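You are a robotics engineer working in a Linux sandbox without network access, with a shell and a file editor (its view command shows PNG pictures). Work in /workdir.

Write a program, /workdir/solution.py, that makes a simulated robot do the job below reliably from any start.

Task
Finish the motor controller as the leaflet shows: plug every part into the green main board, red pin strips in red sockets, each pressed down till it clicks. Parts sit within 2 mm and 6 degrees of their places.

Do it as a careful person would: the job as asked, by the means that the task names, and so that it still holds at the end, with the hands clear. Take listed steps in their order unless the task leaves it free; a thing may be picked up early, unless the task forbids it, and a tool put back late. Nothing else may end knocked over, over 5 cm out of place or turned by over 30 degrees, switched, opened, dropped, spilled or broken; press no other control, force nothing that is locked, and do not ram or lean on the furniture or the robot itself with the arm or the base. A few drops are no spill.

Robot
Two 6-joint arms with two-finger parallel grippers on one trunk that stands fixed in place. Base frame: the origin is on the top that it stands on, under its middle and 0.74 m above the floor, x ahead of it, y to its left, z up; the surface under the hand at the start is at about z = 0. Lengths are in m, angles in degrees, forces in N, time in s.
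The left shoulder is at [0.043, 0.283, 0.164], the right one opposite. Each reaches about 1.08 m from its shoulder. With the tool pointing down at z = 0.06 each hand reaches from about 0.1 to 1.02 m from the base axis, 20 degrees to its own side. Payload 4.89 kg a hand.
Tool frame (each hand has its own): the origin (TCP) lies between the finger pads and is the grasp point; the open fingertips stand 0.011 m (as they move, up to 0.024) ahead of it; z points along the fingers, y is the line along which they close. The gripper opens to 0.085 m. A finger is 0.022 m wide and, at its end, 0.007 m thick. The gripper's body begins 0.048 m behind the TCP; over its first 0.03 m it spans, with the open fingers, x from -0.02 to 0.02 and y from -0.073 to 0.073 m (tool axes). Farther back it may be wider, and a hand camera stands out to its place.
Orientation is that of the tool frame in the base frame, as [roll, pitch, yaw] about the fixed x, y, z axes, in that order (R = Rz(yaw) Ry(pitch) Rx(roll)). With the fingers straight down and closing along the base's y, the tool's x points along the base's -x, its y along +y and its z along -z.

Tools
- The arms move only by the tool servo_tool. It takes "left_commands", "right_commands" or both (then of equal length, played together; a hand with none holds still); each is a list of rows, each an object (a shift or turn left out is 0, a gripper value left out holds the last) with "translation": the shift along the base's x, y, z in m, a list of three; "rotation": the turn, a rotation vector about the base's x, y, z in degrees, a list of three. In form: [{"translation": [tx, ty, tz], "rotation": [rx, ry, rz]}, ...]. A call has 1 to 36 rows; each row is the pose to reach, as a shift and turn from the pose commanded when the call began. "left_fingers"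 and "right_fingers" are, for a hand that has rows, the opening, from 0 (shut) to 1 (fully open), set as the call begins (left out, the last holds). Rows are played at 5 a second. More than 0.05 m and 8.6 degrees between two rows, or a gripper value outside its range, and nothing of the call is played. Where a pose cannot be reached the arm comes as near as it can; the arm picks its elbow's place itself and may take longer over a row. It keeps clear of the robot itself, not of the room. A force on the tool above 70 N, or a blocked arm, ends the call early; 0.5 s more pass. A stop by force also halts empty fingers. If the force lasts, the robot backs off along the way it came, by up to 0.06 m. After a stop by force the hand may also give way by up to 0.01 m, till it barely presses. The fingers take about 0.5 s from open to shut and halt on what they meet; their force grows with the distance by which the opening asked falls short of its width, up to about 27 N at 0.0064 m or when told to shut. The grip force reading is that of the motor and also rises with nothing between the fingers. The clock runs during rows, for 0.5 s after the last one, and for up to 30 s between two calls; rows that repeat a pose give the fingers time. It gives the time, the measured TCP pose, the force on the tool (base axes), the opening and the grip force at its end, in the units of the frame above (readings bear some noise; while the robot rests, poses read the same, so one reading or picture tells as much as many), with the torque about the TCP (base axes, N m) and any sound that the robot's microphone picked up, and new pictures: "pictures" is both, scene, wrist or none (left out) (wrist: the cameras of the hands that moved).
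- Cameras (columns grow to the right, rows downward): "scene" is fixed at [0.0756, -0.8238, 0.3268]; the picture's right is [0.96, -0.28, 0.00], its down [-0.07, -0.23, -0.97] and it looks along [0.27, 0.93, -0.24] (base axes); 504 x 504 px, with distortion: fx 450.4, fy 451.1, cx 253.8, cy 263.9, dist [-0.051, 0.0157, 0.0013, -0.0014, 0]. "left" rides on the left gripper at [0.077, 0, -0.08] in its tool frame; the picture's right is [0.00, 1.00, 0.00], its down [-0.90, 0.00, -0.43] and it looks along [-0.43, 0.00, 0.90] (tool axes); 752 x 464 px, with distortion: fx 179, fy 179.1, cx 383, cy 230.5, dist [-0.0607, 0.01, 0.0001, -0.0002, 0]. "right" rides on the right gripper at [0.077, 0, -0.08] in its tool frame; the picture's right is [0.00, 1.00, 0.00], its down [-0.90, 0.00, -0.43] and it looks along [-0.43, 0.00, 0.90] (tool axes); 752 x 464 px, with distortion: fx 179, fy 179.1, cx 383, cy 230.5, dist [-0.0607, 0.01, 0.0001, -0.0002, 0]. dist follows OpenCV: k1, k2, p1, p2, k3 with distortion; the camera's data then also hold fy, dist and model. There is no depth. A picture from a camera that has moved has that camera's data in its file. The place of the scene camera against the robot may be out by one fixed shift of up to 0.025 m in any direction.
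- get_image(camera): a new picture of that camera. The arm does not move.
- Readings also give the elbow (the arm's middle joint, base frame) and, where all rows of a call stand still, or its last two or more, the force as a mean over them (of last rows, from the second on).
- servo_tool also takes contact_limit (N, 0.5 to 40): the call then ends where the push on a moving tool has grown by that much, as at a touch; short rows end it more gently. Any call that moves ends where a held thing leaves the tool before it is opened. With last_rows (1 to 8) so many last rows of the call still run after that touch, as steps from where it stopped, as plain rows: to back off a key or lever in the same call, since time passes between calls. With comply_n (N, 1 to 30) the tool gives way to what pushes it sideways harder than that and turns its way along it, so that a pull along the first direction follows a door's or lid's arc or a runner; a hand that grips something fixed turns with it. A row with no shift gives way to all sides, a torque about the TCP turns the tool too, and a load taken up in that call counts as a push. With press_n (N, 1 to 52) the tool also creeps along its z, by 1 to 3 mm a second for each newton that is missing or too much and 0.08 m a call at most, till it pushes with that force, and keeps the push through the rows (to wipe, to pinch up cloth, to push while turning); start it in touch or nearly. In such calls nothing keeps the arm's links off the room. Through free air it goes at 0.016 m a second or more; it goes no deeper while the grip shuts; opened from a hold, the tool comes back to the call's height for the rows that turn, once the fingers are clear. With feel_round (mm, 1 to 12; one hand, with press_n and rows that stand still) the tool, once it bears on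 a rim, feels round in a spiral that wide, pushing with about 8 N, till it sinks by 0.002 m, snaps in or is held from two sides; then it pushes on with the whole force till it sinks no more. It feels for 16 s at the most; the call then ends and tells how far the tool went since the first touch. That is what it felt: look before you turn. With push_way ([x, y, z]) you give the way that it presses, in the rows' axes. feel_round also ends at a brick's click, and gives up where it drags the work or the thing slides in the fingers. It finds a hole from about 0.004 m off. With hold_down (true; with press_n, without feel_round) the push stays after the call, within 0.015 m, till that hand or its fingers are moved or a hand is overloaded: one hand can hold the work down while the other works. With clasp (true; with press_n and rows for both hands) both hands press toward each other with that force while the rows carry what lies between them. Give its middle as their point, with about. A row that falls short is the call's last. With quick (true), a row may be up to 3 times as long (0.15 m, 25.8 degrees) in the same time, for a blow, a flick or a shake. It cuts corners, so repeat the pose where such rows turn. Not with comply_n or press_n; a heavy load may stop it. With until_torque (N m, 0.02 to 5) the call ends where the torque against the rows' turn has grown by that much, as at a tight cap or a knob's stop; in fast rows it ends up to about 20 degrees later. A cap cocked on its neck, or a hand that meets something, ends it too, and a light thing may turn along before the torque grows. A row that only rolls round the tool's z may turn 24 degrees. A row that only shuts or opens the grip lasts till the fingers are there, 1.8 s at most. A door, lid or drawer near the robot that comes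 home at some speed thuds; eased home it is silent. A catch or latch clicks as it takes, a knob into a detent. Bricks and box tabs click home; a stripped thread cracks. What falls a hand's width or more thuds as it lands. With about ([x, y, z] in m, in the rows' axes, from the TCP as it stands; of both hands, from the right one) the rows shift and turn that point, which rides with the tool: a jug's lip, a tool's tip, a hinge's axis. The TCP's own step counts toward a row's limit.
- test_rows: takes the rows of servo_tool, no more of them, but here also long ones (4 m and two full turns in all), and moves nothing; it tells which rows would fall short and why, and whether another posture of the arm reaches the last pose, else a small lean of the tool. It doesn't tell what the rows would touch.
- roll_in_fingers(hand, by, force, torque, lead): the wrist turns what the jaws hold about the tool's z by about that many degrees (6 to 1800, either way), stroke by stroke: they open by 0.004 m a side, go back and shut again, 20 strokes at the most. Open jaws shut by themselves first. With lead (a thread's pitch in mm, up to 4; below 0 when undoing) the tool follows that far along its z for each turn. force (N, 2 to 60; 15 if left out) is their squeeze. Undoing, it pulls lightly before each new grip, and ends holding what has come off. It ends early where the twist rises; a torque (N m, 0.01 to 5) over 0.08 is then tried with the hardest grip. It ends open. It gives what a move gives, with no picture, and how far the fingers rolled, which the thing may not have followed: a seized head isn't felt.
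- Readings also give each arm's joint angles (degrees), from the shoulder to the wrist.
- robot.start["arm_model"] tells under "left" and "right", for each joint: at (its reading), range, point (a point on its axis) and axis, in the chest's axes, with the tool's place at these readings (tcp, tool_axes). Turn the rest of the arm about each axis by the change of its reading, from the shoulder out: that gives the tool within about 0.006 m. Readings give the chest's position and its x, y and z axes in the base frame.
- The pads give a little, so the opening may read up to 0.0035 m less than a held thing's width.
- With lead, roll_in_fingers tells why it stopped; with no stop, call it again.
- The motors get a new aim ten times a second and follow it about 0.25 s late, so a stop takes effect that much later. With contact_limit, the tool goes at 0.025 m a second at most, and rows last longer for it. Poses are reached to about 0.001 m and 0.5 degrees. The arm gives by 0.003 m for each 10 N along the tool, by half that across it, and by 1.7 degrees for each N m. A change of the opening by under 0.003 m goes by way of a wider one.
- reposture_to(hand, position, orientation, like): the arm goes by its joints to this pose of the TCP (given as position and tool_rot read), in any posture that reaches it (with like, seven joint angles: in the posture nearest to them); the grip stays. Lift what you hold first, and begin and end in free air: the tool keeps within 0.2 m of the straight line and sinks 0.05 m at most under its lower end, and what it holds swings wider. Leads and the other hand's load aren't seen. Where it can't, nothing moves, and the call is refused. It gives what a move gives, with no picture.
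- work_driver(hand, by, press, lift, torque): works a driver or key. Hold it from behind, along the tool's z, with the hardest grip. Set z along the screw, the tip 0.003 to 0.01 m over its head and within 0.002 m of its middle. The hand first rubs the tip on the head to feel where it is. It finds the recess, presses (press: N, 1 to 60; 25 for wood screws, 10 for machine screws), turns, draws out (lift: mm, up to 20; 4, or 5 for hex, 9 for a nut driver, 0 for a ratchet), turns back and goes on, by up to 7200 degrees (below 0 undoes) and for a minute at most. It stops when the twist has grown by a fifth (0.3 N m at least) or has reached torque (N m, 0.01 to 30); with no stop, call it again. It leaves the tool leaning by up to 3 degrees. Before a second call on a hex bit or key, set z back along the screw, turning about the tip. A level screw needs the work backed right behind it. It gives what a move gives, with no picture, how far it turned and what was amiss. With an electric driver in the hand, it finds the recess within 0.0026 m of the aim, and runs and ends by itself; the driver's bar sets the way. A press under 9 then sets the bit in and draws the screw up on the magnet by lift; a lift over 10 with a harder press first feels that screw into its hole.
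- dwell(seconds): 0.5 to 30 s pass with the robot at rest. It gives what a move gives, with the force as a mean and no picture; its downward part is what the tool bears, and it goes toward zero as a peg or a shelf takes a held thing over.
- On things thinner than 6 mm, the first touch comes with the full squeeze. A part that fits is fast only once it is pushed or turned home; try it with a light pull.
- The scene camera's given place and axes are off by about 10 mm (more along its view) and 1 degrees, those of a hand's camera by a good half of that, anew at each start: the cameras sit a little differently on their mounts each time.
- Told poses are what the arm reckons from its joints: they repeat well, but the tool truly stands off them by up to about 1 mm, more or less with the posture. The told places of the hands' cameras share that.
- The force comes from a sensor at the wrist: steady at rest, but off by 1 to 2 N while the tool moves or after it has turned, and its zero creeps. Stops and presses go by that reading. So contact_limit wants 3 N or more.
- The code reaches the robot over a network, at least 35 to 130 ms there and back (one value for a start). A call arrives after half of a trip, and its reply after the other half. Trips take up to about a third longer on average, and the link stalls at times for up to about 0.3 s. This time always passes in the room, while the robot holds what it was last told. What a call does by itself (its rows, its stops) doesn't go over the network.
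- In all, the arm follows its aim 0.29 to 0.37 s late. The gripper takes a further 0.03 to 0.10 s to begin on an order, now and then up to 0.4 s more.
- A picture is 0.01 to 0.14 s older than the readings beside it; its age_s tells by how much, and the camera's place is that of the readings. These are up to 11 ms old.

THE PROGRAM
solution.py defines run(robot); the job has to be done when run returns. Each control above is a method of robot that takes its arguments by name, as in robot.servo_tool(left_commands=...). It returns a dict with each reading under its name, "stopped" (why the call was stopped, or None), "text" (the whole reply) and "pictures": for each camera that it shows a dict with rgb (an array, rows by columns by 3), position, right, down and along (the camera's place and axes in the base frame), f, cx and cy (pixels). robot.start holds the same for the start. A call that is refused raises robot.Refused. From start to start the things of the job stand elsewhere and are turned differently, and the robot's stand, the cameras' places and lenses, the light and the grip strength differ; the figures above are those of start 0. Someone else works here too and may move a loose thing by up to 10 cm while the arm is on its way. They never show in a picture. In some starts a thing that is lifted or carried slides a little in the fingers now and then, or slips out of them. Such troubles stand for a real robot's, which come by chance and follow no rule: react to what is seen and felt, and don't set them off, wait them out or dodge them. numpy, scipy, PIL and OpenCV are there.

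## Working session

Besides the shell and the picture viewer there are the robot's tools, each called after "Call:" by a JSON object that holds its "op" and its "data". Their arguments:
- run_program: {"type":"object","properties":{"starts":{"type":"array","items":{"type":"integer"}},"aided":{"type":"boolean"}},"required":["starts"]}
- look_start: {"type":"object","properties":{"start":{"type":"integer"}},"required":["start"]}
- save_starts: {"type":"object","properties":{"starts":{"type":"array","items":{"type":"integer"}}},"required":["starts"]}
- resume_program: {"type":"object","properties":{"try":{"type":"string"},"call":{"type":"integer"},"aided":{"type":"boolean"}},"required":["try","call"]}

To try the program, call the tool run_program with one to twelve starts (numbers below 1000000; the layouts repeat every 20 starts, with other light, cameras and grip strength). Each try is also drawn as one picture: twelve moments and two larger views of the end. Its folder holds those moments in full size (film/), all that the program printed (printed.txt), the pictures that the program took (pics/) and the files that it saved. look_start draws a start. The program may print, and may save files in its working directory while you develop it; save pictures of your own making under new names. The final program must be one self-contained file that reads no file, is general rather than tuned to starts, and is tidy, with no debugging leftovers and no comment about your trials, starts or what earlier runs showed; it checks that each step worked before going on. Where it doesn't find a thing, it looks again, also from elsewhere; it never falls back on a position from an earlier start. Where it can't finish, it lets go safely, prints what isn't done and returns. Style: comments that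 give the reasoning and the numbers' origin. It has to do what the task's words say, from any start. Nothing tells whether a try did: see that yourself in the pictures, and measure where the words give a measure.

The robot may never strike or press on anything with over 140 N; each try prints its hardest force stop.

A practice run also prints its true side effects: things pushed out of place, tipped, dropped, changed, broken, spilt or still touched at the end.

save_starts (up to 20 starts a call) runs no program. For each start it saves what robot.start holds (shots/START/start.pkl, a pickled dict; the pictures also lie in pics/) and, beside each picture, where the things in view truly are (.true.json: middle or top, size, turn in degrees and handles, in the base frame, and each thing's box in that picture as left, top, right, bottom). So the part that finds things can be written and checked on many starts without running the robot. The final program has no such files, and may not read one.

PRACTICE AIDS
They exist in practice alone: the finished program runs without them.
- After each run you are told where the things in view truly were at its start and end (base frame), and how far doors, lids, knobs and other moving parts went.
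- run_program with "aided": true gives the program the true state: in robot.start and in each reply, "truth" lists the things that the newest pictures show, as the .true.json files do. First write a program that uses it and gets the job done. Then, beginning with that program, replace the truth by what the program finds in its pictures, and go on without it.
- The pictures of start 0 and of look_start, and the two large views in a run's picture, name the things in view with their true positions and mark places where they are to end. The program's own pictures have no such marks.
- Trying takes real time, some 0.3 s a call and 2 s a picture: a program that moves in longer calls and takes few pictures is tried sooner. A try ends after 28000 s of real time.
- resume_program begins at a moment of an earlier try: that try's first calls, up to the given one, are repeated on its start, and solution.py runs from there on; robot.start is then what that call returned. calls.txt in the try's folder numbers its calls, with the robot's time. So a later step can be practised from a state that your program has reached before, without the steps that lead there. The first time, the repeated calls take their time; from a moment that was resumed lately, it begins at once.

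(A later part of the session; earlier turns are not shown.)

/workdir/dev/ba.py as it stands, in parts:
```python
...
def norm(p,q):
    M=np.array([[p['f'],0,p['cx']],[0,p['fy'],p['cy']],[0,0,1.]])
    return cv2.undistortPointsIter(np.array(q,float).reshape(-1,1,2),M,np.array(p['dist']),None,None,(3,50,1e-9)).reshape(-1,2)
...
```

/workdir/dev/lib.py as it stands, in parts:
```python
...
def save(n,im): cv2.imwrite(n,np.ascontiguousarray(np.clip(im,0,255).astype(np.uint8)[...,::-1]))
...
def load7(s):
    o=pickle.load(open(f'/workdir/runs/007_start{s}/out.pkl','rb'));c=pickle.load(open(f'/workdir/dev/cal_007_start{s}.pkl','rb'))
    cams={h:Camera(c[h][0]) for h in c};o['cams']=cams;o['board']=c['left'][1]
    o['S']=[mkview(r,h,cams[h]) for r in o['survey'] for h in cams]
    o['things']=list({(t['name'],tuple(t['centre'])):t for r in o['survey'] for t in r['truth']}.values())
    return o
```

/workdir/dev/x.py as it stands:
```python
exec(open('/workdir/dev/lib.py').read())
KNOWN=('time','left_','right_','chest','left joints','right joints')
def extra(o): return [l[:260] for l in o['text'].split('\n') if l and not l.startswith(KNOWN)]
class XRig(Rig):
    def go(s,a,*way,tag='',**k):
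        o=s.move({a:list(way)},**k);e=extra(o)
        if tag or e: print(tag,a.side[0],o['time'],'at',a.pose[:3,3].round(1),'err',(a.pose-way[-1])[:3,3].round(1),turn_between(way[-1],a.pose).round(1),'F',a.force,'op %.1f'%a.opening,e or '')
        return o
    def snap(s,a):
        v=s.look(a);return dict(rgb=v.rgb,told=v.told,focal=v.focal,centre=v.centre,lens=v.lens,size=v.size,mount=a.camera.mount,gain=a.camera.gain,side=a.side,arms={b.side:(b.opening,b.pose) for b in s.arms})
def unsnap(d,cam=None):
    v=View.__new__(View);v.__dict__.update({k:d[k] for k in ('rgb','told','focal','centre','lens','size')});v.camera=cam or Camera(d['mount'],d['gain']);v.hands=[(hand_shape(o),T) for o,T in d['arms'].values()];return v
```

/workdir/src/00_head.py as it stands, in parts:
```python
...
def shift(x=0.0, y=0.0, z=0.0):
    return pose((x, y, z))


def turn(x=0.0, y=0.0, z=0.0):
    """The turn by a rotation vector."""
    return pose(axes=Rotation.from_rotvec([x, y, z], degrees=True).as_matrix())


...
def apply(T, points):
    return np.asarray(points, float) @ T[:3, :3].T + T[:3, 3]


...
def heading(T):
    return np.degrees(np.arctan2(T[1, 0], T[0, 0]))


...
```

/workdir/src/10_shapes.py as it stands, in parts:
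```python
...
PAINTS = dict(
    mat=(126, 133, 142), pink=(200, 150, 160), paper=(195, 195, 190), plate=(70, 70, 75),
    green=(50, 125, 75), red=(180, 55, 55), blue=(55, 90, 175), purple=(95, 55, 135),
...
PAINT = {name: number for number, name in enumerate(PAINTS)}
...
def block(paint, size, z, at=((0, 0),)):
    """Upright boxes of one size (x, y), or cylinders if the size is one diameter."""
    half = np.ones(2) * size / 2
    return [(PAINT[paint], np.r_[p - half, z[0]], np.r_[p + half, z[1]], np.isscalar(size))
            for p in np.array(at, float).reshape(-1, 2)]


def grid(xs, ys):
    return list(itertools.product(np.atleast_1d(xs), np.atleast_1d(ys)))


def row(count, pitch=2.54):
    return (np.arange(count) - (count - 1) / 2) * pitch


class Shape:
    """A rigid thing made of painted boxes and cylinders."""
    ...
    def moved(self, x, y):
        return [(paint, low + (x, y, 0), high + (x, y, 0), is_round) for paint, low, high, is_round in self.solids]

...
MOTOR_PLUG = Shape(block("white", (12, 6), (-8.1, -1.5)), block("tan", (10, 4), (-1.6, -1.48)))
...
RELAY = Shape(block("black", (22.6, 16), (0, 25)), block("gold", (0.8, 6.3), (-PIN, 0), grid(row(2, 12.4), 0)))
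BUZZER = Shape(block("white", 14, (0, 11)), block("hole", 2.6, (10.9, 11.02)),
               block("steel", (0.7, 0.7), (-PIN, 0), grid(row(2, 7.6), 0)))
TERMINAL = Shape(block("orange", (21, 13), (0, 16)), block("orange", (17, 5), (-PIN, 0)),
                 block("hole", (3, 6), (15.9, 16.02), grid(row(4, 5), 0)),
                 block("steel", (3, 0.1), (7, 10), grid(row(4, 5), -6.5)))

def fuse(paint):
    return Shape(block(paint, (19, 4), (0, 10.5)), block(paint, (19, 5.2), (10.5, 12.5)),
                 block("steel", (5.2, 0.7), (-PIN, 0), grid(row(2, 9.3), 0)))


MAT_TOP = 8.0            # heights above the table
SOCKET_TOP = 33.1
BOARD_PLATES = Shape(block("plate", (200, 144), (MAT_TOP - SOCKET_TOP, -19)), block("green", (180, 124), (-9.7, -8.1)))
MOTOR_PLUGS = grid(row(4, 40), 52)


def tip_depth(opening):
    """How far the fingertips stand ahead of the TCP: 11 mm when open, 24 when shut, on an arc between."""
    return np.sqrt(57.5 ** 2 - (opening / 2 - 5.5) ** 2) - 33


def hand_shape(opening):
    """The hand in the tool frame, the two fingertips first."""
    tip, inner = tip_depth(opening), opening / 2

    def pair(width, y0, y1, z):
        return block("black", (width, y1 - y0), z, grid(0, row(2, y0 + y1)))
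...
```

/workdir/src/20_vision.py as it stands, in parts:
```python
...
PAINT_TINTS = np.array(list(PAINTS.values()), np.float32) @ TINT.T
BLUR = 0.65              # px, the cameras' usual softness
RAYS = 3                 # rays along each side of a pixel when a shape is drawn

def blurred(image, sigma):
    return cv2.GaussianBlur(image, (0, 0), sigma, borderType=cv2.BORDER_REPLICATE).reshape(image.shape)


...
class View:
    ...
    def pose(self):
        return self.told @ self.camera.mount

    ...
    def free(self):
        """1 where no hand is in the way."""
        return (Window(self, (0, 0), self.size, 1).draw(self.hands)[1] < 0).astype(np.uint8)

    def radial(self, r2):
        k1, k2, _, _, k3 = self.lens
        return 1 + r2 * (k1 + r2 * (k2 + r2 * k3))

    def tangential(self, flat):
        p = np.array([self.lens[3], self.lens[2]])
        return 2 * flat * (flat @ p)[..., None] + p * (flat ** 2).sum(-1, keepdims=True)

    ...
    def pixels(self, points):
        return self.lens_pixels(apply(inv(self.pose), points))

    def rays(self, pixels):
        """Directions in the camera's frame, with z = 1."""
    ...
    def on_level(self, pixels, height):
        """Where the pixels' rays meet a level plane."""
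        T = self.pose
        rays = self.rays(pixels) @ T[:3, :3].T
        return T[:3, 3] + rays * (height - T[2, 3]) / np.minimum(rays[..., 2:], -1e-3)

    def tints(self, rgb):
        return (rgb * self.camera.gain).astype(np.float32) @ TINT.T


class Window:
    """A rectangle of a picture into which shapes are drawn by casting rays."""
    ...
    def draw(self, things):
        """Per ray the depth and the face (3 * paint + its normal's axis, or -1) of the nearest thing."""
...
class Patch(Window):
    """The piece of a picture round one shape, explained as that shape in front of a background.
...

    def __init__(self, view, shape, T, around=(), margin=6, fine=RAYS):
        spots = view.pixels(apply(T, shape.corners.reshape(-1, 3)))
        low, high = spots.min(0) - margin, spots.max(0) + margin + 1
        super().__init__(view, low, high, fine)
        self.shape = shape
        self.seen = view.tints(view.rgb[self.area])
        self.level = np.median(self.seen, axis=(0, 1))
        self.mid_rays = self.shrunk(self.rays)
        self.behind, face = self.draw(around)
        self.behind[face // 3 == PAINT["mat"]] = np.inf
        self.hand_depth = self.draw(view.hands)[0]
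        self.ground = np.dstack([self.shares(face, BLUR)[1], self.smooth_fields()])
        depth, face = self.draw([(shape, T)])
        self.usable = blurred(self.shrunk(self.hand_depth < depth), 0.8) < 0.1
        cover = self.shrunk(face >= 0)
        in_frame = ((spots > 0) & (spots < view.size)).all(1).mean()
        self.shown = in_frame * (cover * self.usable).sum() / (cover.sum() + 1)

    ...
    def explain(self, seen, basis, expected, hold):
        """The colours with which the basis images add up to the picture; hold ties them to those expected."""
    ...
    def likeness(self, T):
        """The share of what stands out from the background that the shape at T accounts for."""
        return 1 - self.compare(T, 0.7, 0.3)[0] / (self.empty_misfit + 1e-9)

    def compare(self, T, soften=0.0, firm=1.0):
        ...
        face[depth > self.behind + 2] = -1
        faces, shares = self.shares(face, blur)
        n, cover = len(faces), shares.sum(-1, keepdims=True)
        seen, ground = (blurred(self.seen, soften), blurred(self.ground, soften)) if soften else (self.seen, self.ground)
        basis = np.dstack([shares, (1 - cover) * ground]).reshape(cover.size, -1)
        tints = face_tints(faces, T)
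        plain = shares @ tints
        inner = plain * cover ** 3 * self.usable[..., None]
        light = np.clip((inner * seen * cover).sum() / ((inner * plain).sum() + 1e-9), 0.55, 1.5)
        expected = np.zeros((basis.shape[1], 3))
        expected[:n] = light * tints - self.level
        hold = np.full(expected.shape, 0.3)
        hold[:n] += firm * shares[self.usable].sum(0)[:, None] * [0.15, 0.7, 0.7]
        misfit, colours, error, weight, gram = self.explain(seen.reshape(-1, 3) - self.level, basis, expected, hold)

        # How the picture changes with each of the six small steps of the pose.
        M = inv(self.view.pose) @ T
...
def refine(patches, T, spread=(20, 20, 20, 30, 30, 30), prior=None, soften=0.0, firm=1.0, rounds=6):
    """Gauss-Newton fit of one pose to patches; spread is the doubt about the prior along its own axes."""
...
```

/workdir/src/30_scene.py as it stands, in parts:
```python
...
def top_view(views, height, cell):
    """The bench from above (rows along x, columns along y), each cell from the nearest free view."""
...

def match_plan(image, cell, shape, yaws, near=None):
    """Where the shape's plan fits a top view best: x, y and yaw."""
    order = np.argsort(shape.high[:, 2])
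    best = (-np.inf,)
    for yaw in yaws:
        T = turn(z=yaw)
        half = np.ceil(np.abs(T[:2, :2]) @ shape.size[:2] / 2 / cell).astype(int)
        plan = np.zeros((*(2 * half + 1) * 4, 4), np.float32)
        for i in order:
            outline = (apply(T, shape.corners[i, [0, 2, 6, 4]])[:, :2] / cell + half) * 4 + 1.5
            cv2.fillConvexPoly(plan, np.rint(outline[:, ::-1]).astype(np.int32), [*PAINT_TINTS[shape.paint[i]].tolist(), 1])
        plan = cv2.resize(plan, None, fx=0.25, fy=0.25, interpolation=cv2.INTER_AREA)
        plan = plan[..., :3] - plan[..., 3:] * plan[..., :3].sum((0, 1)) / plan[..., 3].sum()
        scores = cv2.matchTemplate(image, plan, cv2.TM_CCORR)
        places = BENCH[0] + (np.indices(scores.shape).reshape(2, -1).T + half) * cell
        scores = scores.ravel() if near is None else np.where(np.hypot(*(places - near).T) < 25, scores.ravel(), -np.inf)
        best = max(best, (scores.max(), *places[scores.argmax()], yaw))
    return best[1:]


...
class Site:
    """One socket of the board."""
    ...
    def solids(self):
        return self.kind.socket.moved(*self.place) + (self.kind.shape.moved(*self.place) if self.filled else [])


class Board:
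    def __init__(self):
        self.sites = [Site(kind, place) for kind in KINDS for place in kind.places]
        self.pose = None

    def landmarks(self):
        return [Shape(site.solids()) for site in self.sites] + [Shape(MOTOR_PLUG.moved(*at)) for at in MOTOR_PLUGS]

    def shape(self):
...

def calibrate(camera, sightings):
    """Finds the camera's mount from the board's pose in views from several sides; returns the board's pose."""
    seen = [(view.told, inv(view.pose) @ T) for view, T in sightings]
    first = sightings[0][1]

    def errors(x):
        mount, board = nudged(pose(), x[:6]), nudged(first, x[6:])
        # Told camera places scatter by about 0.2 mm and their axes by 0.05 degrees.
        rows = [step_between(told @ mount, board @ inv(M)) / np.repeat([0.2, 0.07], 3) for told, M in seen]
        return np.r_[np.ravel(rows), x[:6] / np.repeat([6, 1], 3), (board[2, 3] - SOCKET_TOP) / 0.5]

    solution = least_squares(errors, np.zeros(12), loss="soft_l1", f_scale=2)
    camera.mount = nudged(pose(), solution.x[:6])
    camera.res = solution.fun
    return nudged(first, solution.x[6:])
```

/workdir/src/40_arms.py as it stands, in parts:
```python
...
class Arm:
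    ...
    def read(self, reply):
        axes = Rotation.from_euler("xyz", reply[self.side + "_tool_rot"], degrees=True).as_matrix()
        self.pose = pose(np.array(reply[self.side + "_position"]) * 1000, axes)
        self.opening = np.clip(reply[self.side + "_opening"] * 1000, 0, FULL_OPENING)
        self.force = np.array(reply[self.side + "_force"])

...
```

View /tmp/a.png

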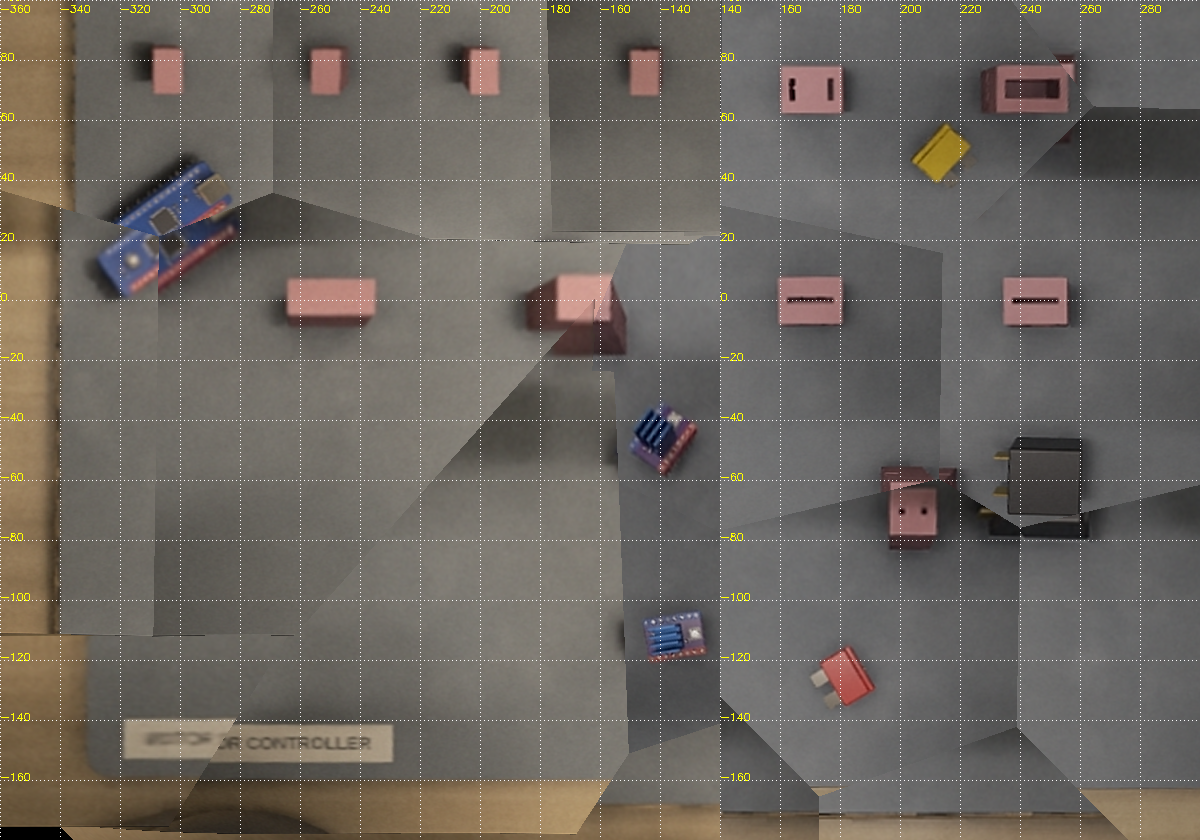

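```bash
cd /workdir && python3 - <<'E'
p='src/10_shapes.py';s=open(p).read()
s=s.replace("mat=(126, 133, 142), pink","wood=(190, 165, 125), mat=(126, 133, 142), pink")
s=s.replace('''MOTOR_PLUGS = grid(row(4, 40), 52)
''','''MOTOR_PLUGS = grid(row(4, 40), 52)

# The mat's frame lies on the table; its pink holders are part of it.
HOLDERS = [Shape(block("pink", (length, width), (MAT_TOP, 26.5), (x, y))) for length, width, x, y in (
    *((9.5, 16, x, 75) for x in (-304, -251, -198, -145)), (30, 12, -250, 0), (18.5, 16, -165, 0),
    (20.5, 16, 170, 70), (25, 16, 245, 70), (21, 16, 170, 0), (21, 16, 245, 0), (15.5, 16, 205, -70))]
MAT = Shape(block("mat", (680, 340), (0, MAT_TOP)), block("paper", (102, 16), (MAT_TOP, MAT_TOP + 0.1), (-280, -155)),
            *(holder.solids for holder in HOLDERS))
TABLE = Shape(block("wood", (1080, 620), (-30, 0), (0, 20)))       # as far round the mat as a part may get
LEAFLET = Shape(block("paper", (310, 424), (-8, 0), (155, 0)))     # x runs up the slope from the foot
LEAFLET_SLOPE = 60
TRUNK = Shape(block("plate", 190, (0, 230), grid(60, row(2, 840))), block("plate", 130, (0, 700)))
''')
open(p,'w').write(s)
p='src/30_scene.py';s=open(p).read()
s=s[:s.index('class Board:')]+'''def fit_marks(views, marks, T, spread):
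    """The pose that lays the marks on the pictures, from a guess within a few mm; None if they aren't there."""
    for soften, margin, fine in ((2.0, 10, 1), (1.0, 6, 2), (0.0, 4, RAYS)):
        patches = [Patch(min(views, key=lambda view: view.distance(apply(T, mark.middle))), mark, T, (), margin, fine)
                   for mark in marks]
        patches = [patch for patch in patches if patch.shown > 0.8]
        if len(patches) < 4:
            return None
        T = refine(patches, T, spread, soften=soften, firm=0.03 + soften / 2).pose
    return T if np.median([patch.likeness(T) for patch in patches]) > 0.4 else None


class Board:
    def __init__(self):
        self.sites = [Site(kind, place) for kind in KINDS for place in kind.places]
        self.pose = None

    def landmarks(self):
        return [Shape(site.solids()) for site in self.sites] + [Shape(MOTOR_PLUG.moved(*at)) for at in MOTOR_PLUGS]

    def shape(self):
        return Shape(BOARD_PLATES.solids, *(mark.solids for mark in self.landmarks()))

    def seat(self, site):
        return self.pose @ shift(*site.place)

    def search(self, views):
        """The board's rough pose, wherever it lies in these views."""
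        shape = Shape(self.shape().solids, block("mat", BOARD_PLATES.size[:2] + 50, (-30, -29)))
        *near, yaw = match_plan(top_view(views, SOCKET_TOP - 8, 5), 5, shape, range(0, 180, 6))
        # The green oblong gives the yaw but for a half turn; the sockets, seen without the green, settle that.
        image = top_view(views, SOCKET_TOP, 2.5)
        yaws = np.add.outer([yaw, yaw + 180], row(9, 2)).ravel()
        x, y, yaw = match_plan(image - blurred(image, 3), 2.5, shape, yaws, near)
        return shift(x, y, SOCKET_TOP) @ turn(z=yaw)

    def fit(self, view, T):
        return fit_marks([view], self.landmarks(), T, (10, 10, 8, 1, 1, 5))


def find_mat(views):
    """The mat lies across the bench, either way round; its holders tell its pose."""
    image = top_view(views, 22, 4)
    yaws = np.add.outer([-90, 90], row(21, 1.5)).ravel()
    x, y, yaw = match_plan(image * np.float32([0, 1, 1]) - blurred(image * np.float32([0, 1, 1]), 5), 4, MAT, yaws)
    return fit_marks(views, HOLDERS, shift(x, y) @ turn(z=yaw), (10, 10, 0.01, 0.001, 0.001, 3))


def find_leaflet(views, mat):
    """The leaflet stands behind the mat, facing the robot; its foot is where wood gives way to paper."""
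    edge = Shape(block("wood", (16, 460), (-1, 0)), block("paper", (8, 420), (0, 1), (4, 0)))
    image = top_view(views, 2, 2) * np.float32([0.5, 1, 1])
    x, y, yaw = match_plan(image, 2, edge, row(9, 1), mat[:2, 3] + (245, 0), (65, 100))
    return shift(x, y) @ turn(z=yaw) @ turn(y=-LEAFLET_SLOPE)


'''+s[s.index('def calibrate'):]
s=s.replace("def match_plan(image, cell, shape, yaws, near=None):","def match_plan(image, cell, shape, yaws, near=None, within=20):")
s=s.replace("np.where(np.hypot(*(places - near).T) < 25,","np.where((abs(places - near) < within).all(1),")
open(p,'w').write(s)
p='src/20_vision.py';s=open(p).read()
s=s.replace('''        """1 where no hand is in the way."""
        return (Window(self, (0, 0), self.size, 1).draw(self.hands)[1] < 0).astype(np.uint8)
''','''        """1 where no hand is in the way."""
        free = Window(self, (0, 0), self.size, 1).draw(self.hands)[1] < 0
        return cv2.erode(free.astype(np.uint8), np.ones((7, 7)))

    def distance(self, point):
        """From the camera to the point; infinite if the picture doesn't show it."""
        u, v = spot = self.pixels(point).astype(int)
        shown = (spot > 10).all() and (spot < self.size - 10).all() and self.free[v, u]
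        return np.linalg.norm(point - self.pose[:3, 3]) if shown else np.inf
''')
open(p,'w').write(s)
E
cat > dev/t2.py <<'E'
exec(open('/workdir/dev/x.py').read())
for s in (1,5,6,8,9,18):
    o=load7(s);t=time.time();M=find_mat(o['S']);print(s,[(t['centre'],t['yaw']) for t in o['things'] if 'mat' in t['name'] or 'leaf' in t['name']])
    if M is None: continue
    L=find_leaflet(o['S'],M);print('   ',M[:3,3],heading(M),L[:3,3]+[96,0,0],heading(L),time.time()-t)
    pickle.dump((M,L),open(f'dev/mat{s}.pkl','wb'))
E
python3 dev/t2.py
```

```text
1 [([0.609, 0.124, 0.133], -90.0), ([0.322, 0.124, 0.013], -89.0)]
    [323.13 124.58  -0.02] -89.27042009826008 [610. 124.   0.] 0.0 1.2557337284088135
5 [([0.67, 0.041, 0.133], -90.0), ([0.367, 0.021, 0.013], -91.0)]
    [368.23  22.25  -0.02] -90.52641178633903 [672.  42.   0.] 0.0 1.230069637298584
6 [([0.62, -0.02, 0.133], -90.0), ([0.332, -0.03, 0.013], -89.0)]
    [330.77 -28.88  -0.02] -88.93970865239054 [620. -18.   0.] 0.0 1.2653119564056396
8 [([0.658, 0.05, 0.133], -90.0), ([0.373, 0.03, 0.013], -90.0)]
    [372.89  29.89  -0.01] -89.63536593966487 [658.  50.   0.] 0.0 1.204493522644043
9 [([0.661, -0.05, 0.133], -90.0), ([0.375, -0.07, 0.013], -90.0)]
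    [375.09 -69.6   -0.02] -89.99611325172471 [662. -52.   0.] 0.0 1.2095954418182373
18 [([0.613, -0.096, 0.133], -92.0), ([0.325, -0.12, 0.013], -90.0)]
```

```bash
cd /workdir && cat > dev/t1.py <<'E'
exec(open('/workdir/dev/x.py').read())
for s in (18,5,1):
    o=load7(s);views=o['S']
    image = top_view(views, 22, 4)
    yaws = np.add.outer([-90, 90], row(21, 1.5)).ravel()
    x, y, yaw = match_plan(image * np.float32([0, 1, 1]) - blurred(image * np.float32([0, 1, 1]), 5), 4, MAT, yaws);print(x,y,yaw)
    T=shift(x,y)@turn(z=yaw);ims=[]
    for soften, margin, fine in ((2.0, 10, 1), (1.0, 6, 2), (0.0, 4, RAYS)):
        P= [Patch(min(views, key=lambda view: view.distance(apply(T, mark.middle))), mark, T, (), margin, fine) for mark in HOLDERS]
        T = refine(P, T, (10, 10, 0.01, 0.001, 0.001, 3), soften=soften, firm=0.03 + soften / 2).pose
        print(T[:3,3],heading(T),np.array([p.likeness(T) for p in P]))
E
python3 dev/t1.py; python3 - <<'E'
import json,glob
for s in range(20):
    th={t['name']+str(t['centre']):t for f in glob.glob(f'/workdir/shots/{s}/pics/*.true.json') for t in json.load(open(f))['things']}
    print(s,[(t['centre'][:2],t['yaw'],t['tilt']) for t in th.values() if 'leaf' in t['name'] or 'mat' in t['name'] or 'main' in t['name']])
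E
```

```text
324 -120 -90.0
[ 324.99 -120.11   -0.  ] -89.8310385761057 [0.29 0.58 0.34 0.53 0.78 0.49 0.27 0.32 0.49 0.62 0.69]
[ 324.96 -119.92   -0.01] -89.8518389182227 [0.31 0.52 0.64 0.44 0.56 0.43 0.15 0.19 0.52 0.6  0.68]
[ 325.03 -119.41   -0.02] -89.87734085873525 [ 0.38  0.64  0.69  0.5   0.33  0.19 -0.03  0.1   0.36  0.49  0.43]
368 20 -90.0
[368.16  22.12  -0.  ] -90.50621451740841 [0.66 0.68 0.81 0.9  0.69 0.5  0.14 0.27 0.61 0.46 0.34]
[368.2   22.21  -0.01] -90.51882433896198 [0.78 0.74 0.8  0.87 0.76 0.54 0.01 0.26 0.47 0.39 0.59]
[368.23  22.25  -0.02] -90.52641178633903 [ 0.75  0.54  0.73  0.75  0.68  0.42 -0.09  0.27  0.23  0.24  0.37]
324 124 -90.0
[323.15 124.4   -0.  ] -89.24714920758589 [0.64 0.41 0.5  0.65 0.41 0.59 0.32 0.27 0.48 0.53 0.59]
[323.11 124.47  -0.01] -89.28080416766834 [0.62 0.69 0.58 0.62 0.59 0.66 0.31 0.27 0.46 0.47 0.75]
[323.13 124.58  -0.02] -89.27042009826008 [0.49 0.6  0.51 0.51 0.36 0.7  0.26 0.15 0.37 0.4  0.66]
0 [([0.213, -0.005], 88.0, 0), ([0.62, -0.02], -90.0, 0), ([0.321, -0.034], -89.0, 0)]
1 [([0.327, 0.124], -89.0, 0), ([0.609, 0.124], -90.0, 0), ([0.322, 0.124], -89.0, 0)]
2 [([0.323, -0.002], -88.0, 0), ([0.614, -0.014], -90.0, 0)]
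3 [([0.331, 0.01], -88.0, 0), ([0.62, 0.03], -90.0, 0), ([0.326, 0.01], -88.0, 0)]
4 [([0.334, 0.072], -91.0, 0), ([0.62, 0.08], -90.0, 0), ([0.329, 0.072], -91.0, 0)]
5 [([0.372, 0.021], -91.0, 0), ([0.67, 0.041], -90.0, 0), ([0.367, 0.021], -91.0, 0)]
6 [([0.337, -0.03], -89.0, 0), ([0.62, -0.02], -90.0, 0), ([0.332, -0.03], -89.0, 0)]
7 [([0.283, 0.09], -171.0, 0), ([0.67, 0.13], -90.0, 0)]
8 [([0.321, -0.001], -162.0, 0), ([0.658, 0.05], -90.0, 0), ([0.373, 0.03], -90.0, 0)]
9 [([0.413, -0.072], -111.0, 0), ([0.661, -0.05], -90.0, 0), ([0.375, -0.07], -90.0, 0)]
10 [([0.222, 0.062], 178.0, 0), ([0.57, 0.03], -90.0, 0), ([0.275, 0.03], -90.0, 0)]
11 [([0.325, 0.061], -81.0, 0), ([0.609, 0.194], -91.0, 0), ([0.314, 0.101], -91.0, 0)]
12 [([0.316, -0.033], 95.0, 0), ([0.62, -0.02], -90.0, 0), ([0.311, 0.001], -86.0, 0)]
13 [([0.238, -0.088], -123.0, 0), ([0.669, -0.021], -90.0, 0)]
14 [([0.25, 0.0], 89.0, 1), ([0.67, 0.03], -90.0, 0), ([0.375, 0.03], -90.0, 0)]
15 [([0.33, 0.13], -90.0, 0), ([0.616, 0.08], -88.0, 0), ([0.325, 0.13], -90.0, 0)]
16 [([0.252, 0.068], -94.0, 0), ([0.665, 0.101], -88.0, 0), ([0.375, 0.08], -90.0, 0)]
17 [([0.385, -0.082], -89.0, 0), ([0.67, -0.07], -90.0, 0), ([0.38, -0.082], -89.0, 0)]
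18 [([0.237, -0.145], 132.0, 0), ([0.613, -0.096], -92.0, 0), ([0.325, -0.12], -90.0, 0)]
19 [([0.33, 0.08], -90.0, 0), ([0.62, 0.08], -90.0, 0), ([0.325, 0.08], -90.0, 0)]
```

```bash
cd /workdir && python3 - <<'E'
p='src/10_shapes.py';s=open(p).read()
a=s.index('HOLDERS = ');b=s.index('MAT = Shape')
s=s[:a]+'''HOLDERS = [*(holder(x, 75, (9.5, 16)) for x in (-304, -251, -198, -145)),
           holder(-250, 0, (30, 12)), holder(-165, 0, (18.5, 16)),
           holder(170, 70, (20.5, 16), (1.8, 7.4), row(2, 12.6)), holder(245, 70, (25, 16), (18, 6), 0),
           holder(170, 0, (21, 16), (15.5, 1.6), 0), holder(245, 0, (21, 16), (15.5, 1.6), 0),
           holder(205, -70, (15.5, 16), (1.7, 1.7), row(2, 7.6))]
'''+s[b:]
s=s.replace('''
# The mat's frame lies on the table''','''

def holder(x, y, size, slot=(1, 1), slots_at=()):
    return Shape(block("pink", size, (MAT_TOP, 26.5), (x, y)), block("hole", slot, (26, 26.52), grid(np.add(x, slots_at), y)))


# The mat's frame lies on the table''')
s=s.replace('''block("hole", 2.6, (10.9, 11.02))''','''block("hole", 2.2, (10.9, 11.02))''')
s=s.replace('''block("hole", (3, 6), (15.9, 16.02), grid(row(4, 5), 0)),
                 block("steel", (3, 0.1), (7, 10), grid(row(4, 5), -6.5)))''','''block("hole", (3.2, 4.6), (15.9, 16.02), grid(row(4, 5.08), 0)),
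                 block("steel", (3.4, 0.1), (8.3, 11.7), grid(row(4, 5.08), -6.5)))''')
s=s.replace("block(paint, (19, 4), (0, 10.5)), block(paint, (19, 5.2), (10.5, 12.5))","block(paint, (18.2, 3.8), (0, 10.5)), block(paint, (19.2, 5.1), (10.5, 12.5))")
open(p,'w').write(s)
p='src/30_scene.py';s=open(p).read()
s=s.replace("row(9, 1), mat[:2, 3] + (245, 0), (65, 100))","row(21, 1), mat[:2, 3] + (245, 0), (65, 160))")
s=s.replace("for patch in patches]) > 0.4 else","for patch in patches]) > 0.33 else")
open(p,'w').write(s)
p='src/20_vision.py';s=open(p).read()
s=s.replace("+ 1e-9), 0.55, 1.5)","+ 1e-9), *self.light)")
s=s.replace("around=(), margin=6, fine=RAYS):","around=(), margin=6, fine=RAYS, light=LIGHT):").replace("        self.shape = shape\n        self.seen","        self.shape, self.light = shape, light\n        self.seen")
s=s.replace("RAYS = 3 ","LIGHT = (0.5, 1.5)       # how much darker or brighter than its paint a thing may look\nRAYS = 3 ")
open(p,'w').write(s)
E
cat > src/35_parts.py <<'E'
# ------------------------------------------------------------------ loose parts

GROUNDS = [3 * PAINT[name] + 2 for name in ("wood", "mat", "plate", "green")]     # faces that parts may lie on
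ODD = 0.085              # colour difference from the ground beyond grain and soft shadows


def shade_gap(seen, tint, light):
    """The distance of each colour from a paint under any light in that range."""
    return np.linalg.norm(seen - np.clip(seen @ tint / (tint @ tint), *light)[..., None] * tint, axis=-1)


def oddness(view, things):
    """For each pixel, how far its colour is from all that the known things explain."""
    seen = view.tints(blurred(view.rgb, 0.7))
    face = Window(view, (0, 0), view.size, 1).draw(things)[1]
    odd = np.where((face >= 0) & (view.free > 0), np.float32(1), np.float32(0))
    for number in np.unique(face[face >= 0]):
        region = (face == number).astype(np.uint8)
        near = cv2.dilate(region, np.ones((7, 7))) > 0
        inner = cv2.erode(region, np.ones((5, 5)))[1::4, 1::4, None].astype(np.float32)
        if number // 3 == PAINT["paper"]:
            gap = 0
        elif number in GROUNDS and inner.sum() > 30:
            # The ground's own colour is its local mean, with less and less regard to what differs from it.
            small = seen[1::4, 1::4]
            usual = ground = np.median(small[inner[..., 0] > 0], axis=0)
            for width in (16, 8, 5):
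                weight = inner / (1 + ((small - ground) ** 2).sum(-1, keepdims=True) / 0.05 ** 2) ** 2
                ground = (blurred(weight * small, width) + 1e-4 * usual) / (blurred(weight, width) + 1e-4)
            gap = np.linalg.norm((seen - cv2.resize(ground, face.shape[::-1]))[near], axis=-1)
        else:
            gap = 0.6 * shade_gap(seen[near], PAINT_TINTS[number // 3], (0.25, 1.5))
        odd[near] = np.minimum(odd[near], gap)
    return odd


def crossing(views, spots):
    """The point nearest to the rays through one pixel of each view."""
    across, eyes = [], []
    for view, spot in zip(views, spots):
        ray = view.pose[:3, :3] @ view.rays(spot)
        across.append(np.eye(3) - np.outer(ray, ray) / (ray @ ray))
        eyes.append(across[-1] @ view.pose[:3, 3])
    level = 1e-3 * np.outer(UP, UP)      # with a single ray, the usual height of a part decides
    return np.linalg.solve(sum(across) + level, sum(eyes) + level @ UP * PART_HEIGHT)


PART_HEIGHT = 16         # of the middle of a part that lies on the mat


@dataclass(eq=False)
class Lump:
    """Something that lies loose; kind and pose are known once it has been looked at closely."""
    place: np.ndarray
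    tint: np.ndarray = None
    credit: float = 1.0      # the share of the views of its place in which it stood out
    kind: Kind = None
    pose: np.ndarray = None

    def thing(self):
        return (self.kind.shape, self.pose) if self.kind else (UNKNOWN, shift(*self.place[:2]))


UNKNOWN = Shape(block("black", 24, (0, 32)))


def blobs(view, odd):
    """Pixel, place and colour of each odd area that has about the size of a part."""
    mask = cv2.morphologyEx((odd > ODD).astype(np.uint8), cv2.MORPH_CLOSE, np.ones((3, 3)))
    count, labels, stats, middles = cv2.connectedComponentsWithStats(cv2.morphologyEx(mask, cv2.MORPH_OPEN, np.ones((3, 3))))
    for i in range(1, count):
        place, *sides = view.on_level(middles[i] + [[0, 0], [1, 0], [0, 1]], PART_HEIGHT)
        ray = view.pose[:3, 3] - place
        steep = ray[2] / np.linalg.norm(ray)
        area = stats[i, cv2.CC_STAT_AREA] * np.linalg.norm(np.cross(*(sides - place))) * steep
        if 45 < area < 2500 and steep > 0.62:
            yield middles[i], place, view.tints(view.rgb[labels == i]).mean(0), steep


def find_lumps(views, things):
    """All that lies loose in these views."""
    found = [(*blob, view) for view in views for blob in blobs(view, oddness(view, things))]
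    found.sort(key=lambda blob: -blob[3])
    lumps = []
    while found:
        # The steepest view comes first; those whose rays meet its ray at a likely height show the same thing.
        group = [found.pop(0)]
        spot, place, tint, _, view = group[0]
        for other in sorted(found, key=lambda blob: np.linalg.norm(blob[1] - place)):
            point = crossing([view, other[4]], [spot, other[0]])
            meets = np.linalg.norm(view.pixels(point) - spot) < 3.5 and -5 < point[2] < 50
            if (meets or np.linalg.norm(other[1] - place) < 9) and all(other[4] is not blob[4] for blob in group):
                group.append(other)
        found = [blob for blob in found if not any(blob is member for member in group)]
        place = crossing([blob[4] for blob in group], [blob[0] for blob in group])
        chances = sum(view.pose[2, 3] - place[2] > 0.62 * view.distance(place) for view in views)
        lumps.append(Lump(place, tint, len(group) / max(chances, len(group))))
    return lumps
E
cat > dev/t3.py <<'E'
exec(open('/workdir/dev/x.py').read())
ims=[]
for s in (1,5,6,8,9,18):
    o=load7(s);M=find_mat(o['S']);L=find_leaflet(o['S'],M);b=Board();b.pose=o['board'];pickle.dump((M,L),open(f'dev/mat{s}.pkl','wb'))
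    things=[(TABLE,M),(MAT,M),(LEAFLET,L),(TRUNK,pose()),(b.shape(),b.pose)]
    t=time.time();lumps=find_lumps(o['S'],things);print(s,L[:3,3]+[96,0,0],heading(L),len(lumps),time.time()-t)
    P=[t for t in o['things'] if not any(w in t['name'] for w in ('main','leaf','mat'))];used=set()
    for t in P:
        c=np.array(t['centre'])*1e3;l=min(lumps,key=lambda l:np.linalg.norm((l.place-c)[:2]));used.add(l)
        print('   %-22s'%t['name'],(l.place-c).round(),l.tint,round(l.credit,1))
    print('   extra',[(l.place.astype(int).tolist(),round(l.credit,1)) for l in lumps if l not in used])
    if s in (8,5):
        for v in o['S'][2:4]: ims.append(np.hstack([v.rgb,np.dstack([oddness(v,things)/ODD*128]*3)]))
save('/tmp/a.png',cv2.resize(np.vstack(ims),None,fx=.75,fy=.75,interpolation=cv2.INTER_AREA))
E
python3 dev/t3.py
```

```text
1 [610. 124.   0.] 0.0 25 0.9693493843078613
   purple stepper driver  [-0.  3. -4.] [0.12 0.03 0.02] 1.0
   purple stepper driver  [-1.  2. -5.] [0.2  0.   0.04] 1.0
   purple stepper driver  [ 1. -1. -5.] [0.14 0.03 0.04] 1.0
   purple stepper driver  [ 1.  1. -5.] [0.21 0.04 0.03] 1.0
   blue processor board   [ -6.  -0. -13.] [0.15 0.02 0.01] 1.0
   black radio module     [-3.  1. -8.] [0.09 0.   0.  ] 1.0
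   black relay            [-0. -4.  0.] [ 0.12  0.01 -0.  ] 0.5
   red blade fuse         [ 1. -1.  1.] [ 0.21  0.23 -0.13] 1.0
   yellow blade fuse      [2. 1. 1.] [ 0.25  0.07 -0.27] 1.0
   orange terminal block  [0. 1. 1.] [ 0.26  0.17 -0.19] 1.0
   white buzzer           [0. 2. 5.] [ 0.4   0.03 -0.07] 1.0
   extra [([253, -123, 16], np.float64(0.5)), ([349, 142, 20], np.float64(1.0)), ([378, 211, 15], np.float64(0.3)), ([282, 70, 16], np.float64(0.5)), ([348, 98, 16], np.float64(1.0)), ([313, 109, 15], np.float64(1.0)), ([145, 382, 15], np.float64(0.5)), ([346, 185, 24], np.float64(1.0)), ([549, -92, 15], np.float64(0.5)), ([553, 341, 15], np.float64(0.5)), ([347, 62, 23], np.float64(0.5)), ([474, -224, 15], np.float64(0.5)), ([395, 120, 15], np.float64(0.5)), ([262, 111, 7], np.float64(0.7))]
5 [672.  42.   0.] 0.0 35 1.0579957962036133
   purple stepper driver  [ 1.  2. -4.] [0.19 0.   0.07] 1.0
   purple stepper driver  [ 0.  2. -4.] [0.16 0.01 0.07] 1.0
   purple stepper driver  [ 0.  1. -4.] [ 0.19 -0.02  0.1 ] 1.0
   purple stepper driver  [ 1.  1. -5.] [ 0.1  -0.    0.08] 1.0
   blue processor board   [ 2.  3. -3.] [0.26 0.   0.06] 1.0
   black radio module     [ 2.  0. -4.] [ 0.18  0.03 -0.02] 1.0
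   black relay            [ 0.  1. -4.] [ 0.13  0.01 -0.03] 1.0
   red blade fuse         [-3. -0.  1.] [ 0.24  0.24 -0.13] 1.0
   yellow blade fuse      [ 4. -0.  3.] [ 0.36  0.07 -0.23] 1.0
   orange terminal block  [ 1. -0.  2.] [ 0.24  0.14 -0.15] 1.0
   white buzzer           [ 1. -6. -5.] [ 0.39  0.02 -0.03] 1.0
   extra [([262, 363, 15], np.float64(0.5)), ([421, -137, 16], np.float64(0.5)), ([420, 97, 16], np.float64(0.5)), ([411, 81, 16], np.float64(0.5)), ([279, -178, 15], np.float64(0.5)), ([392, 82, 24], np.float64(1.0)), ([317, 422, 15], np.float64(1.0)), ([378, -323, 15], np.float64(0.3)), ([391, 41, 25], np.float64(0.7)), ([323, 102, 16], np.float64(1.0)), ([156, -428, 16], 1.0), ([390, -37, 26], np.float64(1.0)), ([363, 30, 16], np.float64(0.2)), ([391, 3, 24], np.float64(1.0)), ([327, 286, 10], np.float64(1.0)), ([307, -3, 11], np.float64(1.0)), ([322, -27, 25], np.float64(1.0)), ([479, -218, 16], np.float64(0.5)), ([395, 46, 15], np.float64(0.3)), ([306, 45, 15], np.float64(0.5)), ([424, -72, 16], np.float64(0.5)), ([615, 261, 16], np.float64(0.5)), ([359, -75, 16], np.float64(0.3)), ([323, -72, 16], np.float64(0.5))]
6 [620. -18.   0.] 0.0 51 1.1257219314575195
   purple stepper driver  [-1. -3. -3.] [ 0.36 -0.05  0.11] 0.5
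   purple stepper driver  [-1.  3. -5.] [ 0.32 -0.01  0.1 ] 1.0
   purple stepper driver  [-1.  1. -5.] [ 0.3  -0.01  0.09] 1.0
   purple stepper driver  [-1.  2. -3.] [ 0.26  0.05 -0.01] 1.0
   blue processor board   [  4. -10. -20.] [ 0.26 -0.    0.05] 1.0
   black radio module     [-1.  2. -4.] [ 0.29  0.03 -0.02] 0.5
   black relay            [ -7.   8. -15.] [ 0.19  0.01 -0.02] 1.0
   red blade fuse         [-3.  1.  0.] [ 0.41  0.12 -0.06] 1.0
   yellow blade fuse      [-3. -1.  0.] [ 0.39  0.02 -0.19] 1.0
   orange terminal block  [-0.  1. -0.] [ 0.33  0.08 -0.1 ] 1.0
   white buzzer           [ 3. -1. -7.] [ 0.39 -0.02  0.01] 1.0
   extra [([221, 312, 15], np.float64(0.5)), ([277, -157, 15], np.float64(0.5)), ([423, 319, 1], np.float64(1.0)), ([394, -85, 24], 1.0), ([370, 168, 0], np.float64(0.5)), ([460, 318, 16], np.float64(0.5)), ([285, -112, 15], np.float64(0.3)), ([184, 311, 16], np.float64(0.5)), ([320, 434, 16], np.float64(1.0)), ([355, 165, 16], np.float64(0.2)), ([154, -396, 15], np.float64(0.5)), ([385, 52, 16], np.float64(0.3)), ([358, -81, 16], np.float64(0.3)), ([281, 47, 15], np.float64(0.5)), ([298, -67, 1], np.float64(1.0)), ([270, -49, 15], np.float64(1.0)), ([145, 392, 16], np.float64(0.5)), ([296, -83, 28], np.float64(1.0)), ([153, -431, 15], np.float64(1.0)), ([540, 473, 16], np.float64(1.0)), ([352, 316, 15], np.float64(0.2)), ([136, -331, 16], np.float64(1.0)), ([394, -30, 26], np.float64(0.7)), ([369, 16, 0], np.float64(0.5)), ([156, 254, 15], np.float64(0.5)), ([290, 23, 16], np.float64(0.5)), ([350, -50, 19], np.float64(0.8)), ([354, 29, 26], np.float64(0.5)), ([354, -9, 25], np.float64(0.5)), ([391, 20, 16], np.float64(0.3)), ([338, 21, 37], 1.0), ([362, -37, 15], np.float64(0.2)), ([325, -22, 16], np.float64(0.5)), ([402, -110, 16], np.float64(0.3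)), ([336, 27, 16], np.float64(0.2)), ([355, 67, 16], np.float64(0.2)), ([317, 65, 16], np.float64(0.5)), ([590, -217, 16], np.float64(0.5)), ([352, -99, 15], np.float64(0.3)), ([328, -97, 15], np.float64(0.3))]
8 [658.  50.   0.] 0.0 30 0.9538333415985107
   purple stepper driver  [-2.  1. -4.] [ 0.17 -0.    0.07] 1.0
   purple stepper driver  [-2.  0. -4.] [0.25 0.   0.08] 1.0
   purple stepper driver  [-1. -1. -5.] [0.15 0.03 0.04] 1.0
   purple stepper driver  [ 0.  2. -4.] [ 0.23 -0.    0.09] 1.0
   blue processor board   [-2.  1. -0.] [0.22 0.01 0.04] 1.0
   black radio module     [-4. -3. -4.] [ 0.29  0.05 -0.04] 1.0
   black relay            [ -2.   0. -14.] [ 0.11  0.01 -0.  ] 1.0
   red blade fuse         [-3. -3.  1.] [ 0.29  0.26 -0.15] 1.0
   yellow blade fuse      [-1. -3. -1.] [ 0.36  0.07 -0.2 ] 1.0
   orange terminal block  [-2. -2.  1.] [ 0.23  0.12 -0.12] 1.0
   white buzzer           [-2.  5. -1.] [ 0.48  0.03 -0.05] 0.5
   extra [([318, 370, 16], np.float64(1.0)), ([261, -63, 15], np.float64(0.5)), ([317, 424, 15], np.float64(1.0)), ([389, -315, 16], np.float64(0.3)), ([509, -315, 16], np.float64(0.5)), ([543, -158, 15], np.float64(0.5)), ([227, -239, 10], np.float64(1.0)), ([149, 379, 16], np.float64(1.0)), ([409, -16, 0], np.float64(0.7)), ([278, -38, 15], np.float64(0.5)), ([147, -416, 15], np.float64(1.0)), ([259, 23, 15], np.float64(0.5)), ([309, -25, 24], np.float64(1.0)), ([384, 0, 23], np.float64(0.8)), ([302, 17, 15], np.float64(0.5)), ([331, 10, 16], np.float64(0.5)), ([347, -13, 25], np.float64(0.8)), ([378, 86, 15], np.float64(0.5)), ([621, 262, 15], np.float64(0.5))]
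9 [662. -52.   0.] 0.0 32 0.985419511795044
   purple stepper driver  [ 0. -0. -5.] [0.12 0.02 0.06] 1.0
   purple stepper driver  [-1.  1. -3.] [0.19 0.01 0.07] 1.0
   purple stepper driver  [-0.  3. -6.] [0.23 0.02 0.04] 1.0
   purple stepper driver  [ 1.  1. -3.] [0.24 0.02 0.04] 1.0
   blue processor board   [-1. -0. -1.] [ 0.32 -0.01  0.09] 1.0
   black radio module     [-2. -0. -5.] [ 0.15 -0.    0.02] 1.0
   black relay            [-1. -0. -3.] [ 0.19 -0.01  0.02] 1.0
   red blade fuse         [-3. -1.  0.] [ 0.21  0.16 -0.08] 1.0
   yellow blade fuse      [-1.  0. -0.] [ 0.47 -0.01 -0.05] 1.0
   orange terminal block  [-1. -1. -1.] [ 0.22  0.1  -0.11] 1.0
   white buzzer           [-1. -0.  1.] [ 0.46 -0.03  0.02] 1.0
   extra [([417, -132, 18], np.float64(1.0)), ([432, -160, 16], np.float64(0.3)), ([431, -96, 15], np.float64(0.5)), ([271, 177, 16], np.float64(0.5)), ([312, -410, 15], np.float64(1.0)), ([404, -68, 16], np.float64(0.5)), ([386, -76, 15], np.float64(0.5)), ([444, -54, 15], np.float64(0.5)), ([410, -53, 16], np.float64(0.5)), ([315, 438, 15], np.float64(1.0)), ([344, -101, 15], np.float64(0.5)), ([532, 459, 16], np.float64(1.0)), ([428, -35, 32], np.float64(1.0)), ([138, 337, 16], np.float64(1.0)), ([452, -20, 25], np.float64(1.0)), ([345, -64, 18], np.float64(0.5)), ([363, -15, 15], np.float64(0.5)), ([395, 117, 16], np.float64(0.3)), ([437, -69, 16], np.float64(0.5)), ([609, -266, 16], np.float64(0.5)), ([423, -107, 15], np.float64(0.5))]
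18 [614. -94.   0.] -0.9999999999999998 31 0.8641929626464844
   purple stepper driver  [-0.  1. -4.] [0.29 0.02 0.03] 1.0
   purple stepper driver  [ 3.  1. -9.] [0.19 0.03 0.03] 1.0
   purple stepper driver  [-1.  1. -7.] [0.25 0.02 0.01] 1.0
   purple stepper driver  [-2. -1. -5.] [0.18 0.04 0.04] 1.0
   blue processor board   [-3.  3. -1.] [0.3  0.01 0.07] 0.7
   black radio module     [-1. -4. -4.] [ 0.15  0.04 -0.04] 1.0
   black relay            [  4.  -2. -16.] [ 0.21  0.03 -0.07] 1.0
   red blade fuse         [-0.  2.  6.] [ 0.29  0.28 -0.17] 1.0
   yellow blade fuse      [-3.  2.  1.] [ 0.29  0.07 -0.28] 1.0
   orange terminal block  [-0. -0.  1.] [ 0.28  0.14 -0.17] 1.0
   white buzzer           [-1.  0.  2.] [ 0.47  0.01 -0.04] 1.0
   extra [([242, -139, 16], np.float64(0.5)), ([208, -171, 16], np.float64(0.5)), ([229, -98, 16], np.float64(0.5)), ([282, -148, 15], np.float64(0.5)), ([272, -174, 25], np.float64(1.0)), ([147, -420, 16], np.float64(1.0)), ([570, 123, 15], np.float64(1.0)), ([151, 419, 16], 1.0), ([254, 229, 16], np.float64(0.5)), ([577, -310, 16], np.float64(0.5)), ([454, 231, 16], np.float64(0.5)), ([264, -195, 16], np.float64(0.5)), ([373, 231, 15], np.float64(0.3)), ([390, -49, 15], np.float64(0.2)), ([236, -164, 16], np.float64(0.5)), ([250, -86, 16], np.float64(0.5)), ([338, -158, 15], np.float64(0.2)), ([138, -82, 16], np.float64(0.5)), ([132, 355, 15], np.float64(1.0)), ([237, -108, 16], np.float64(0.3))]
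```

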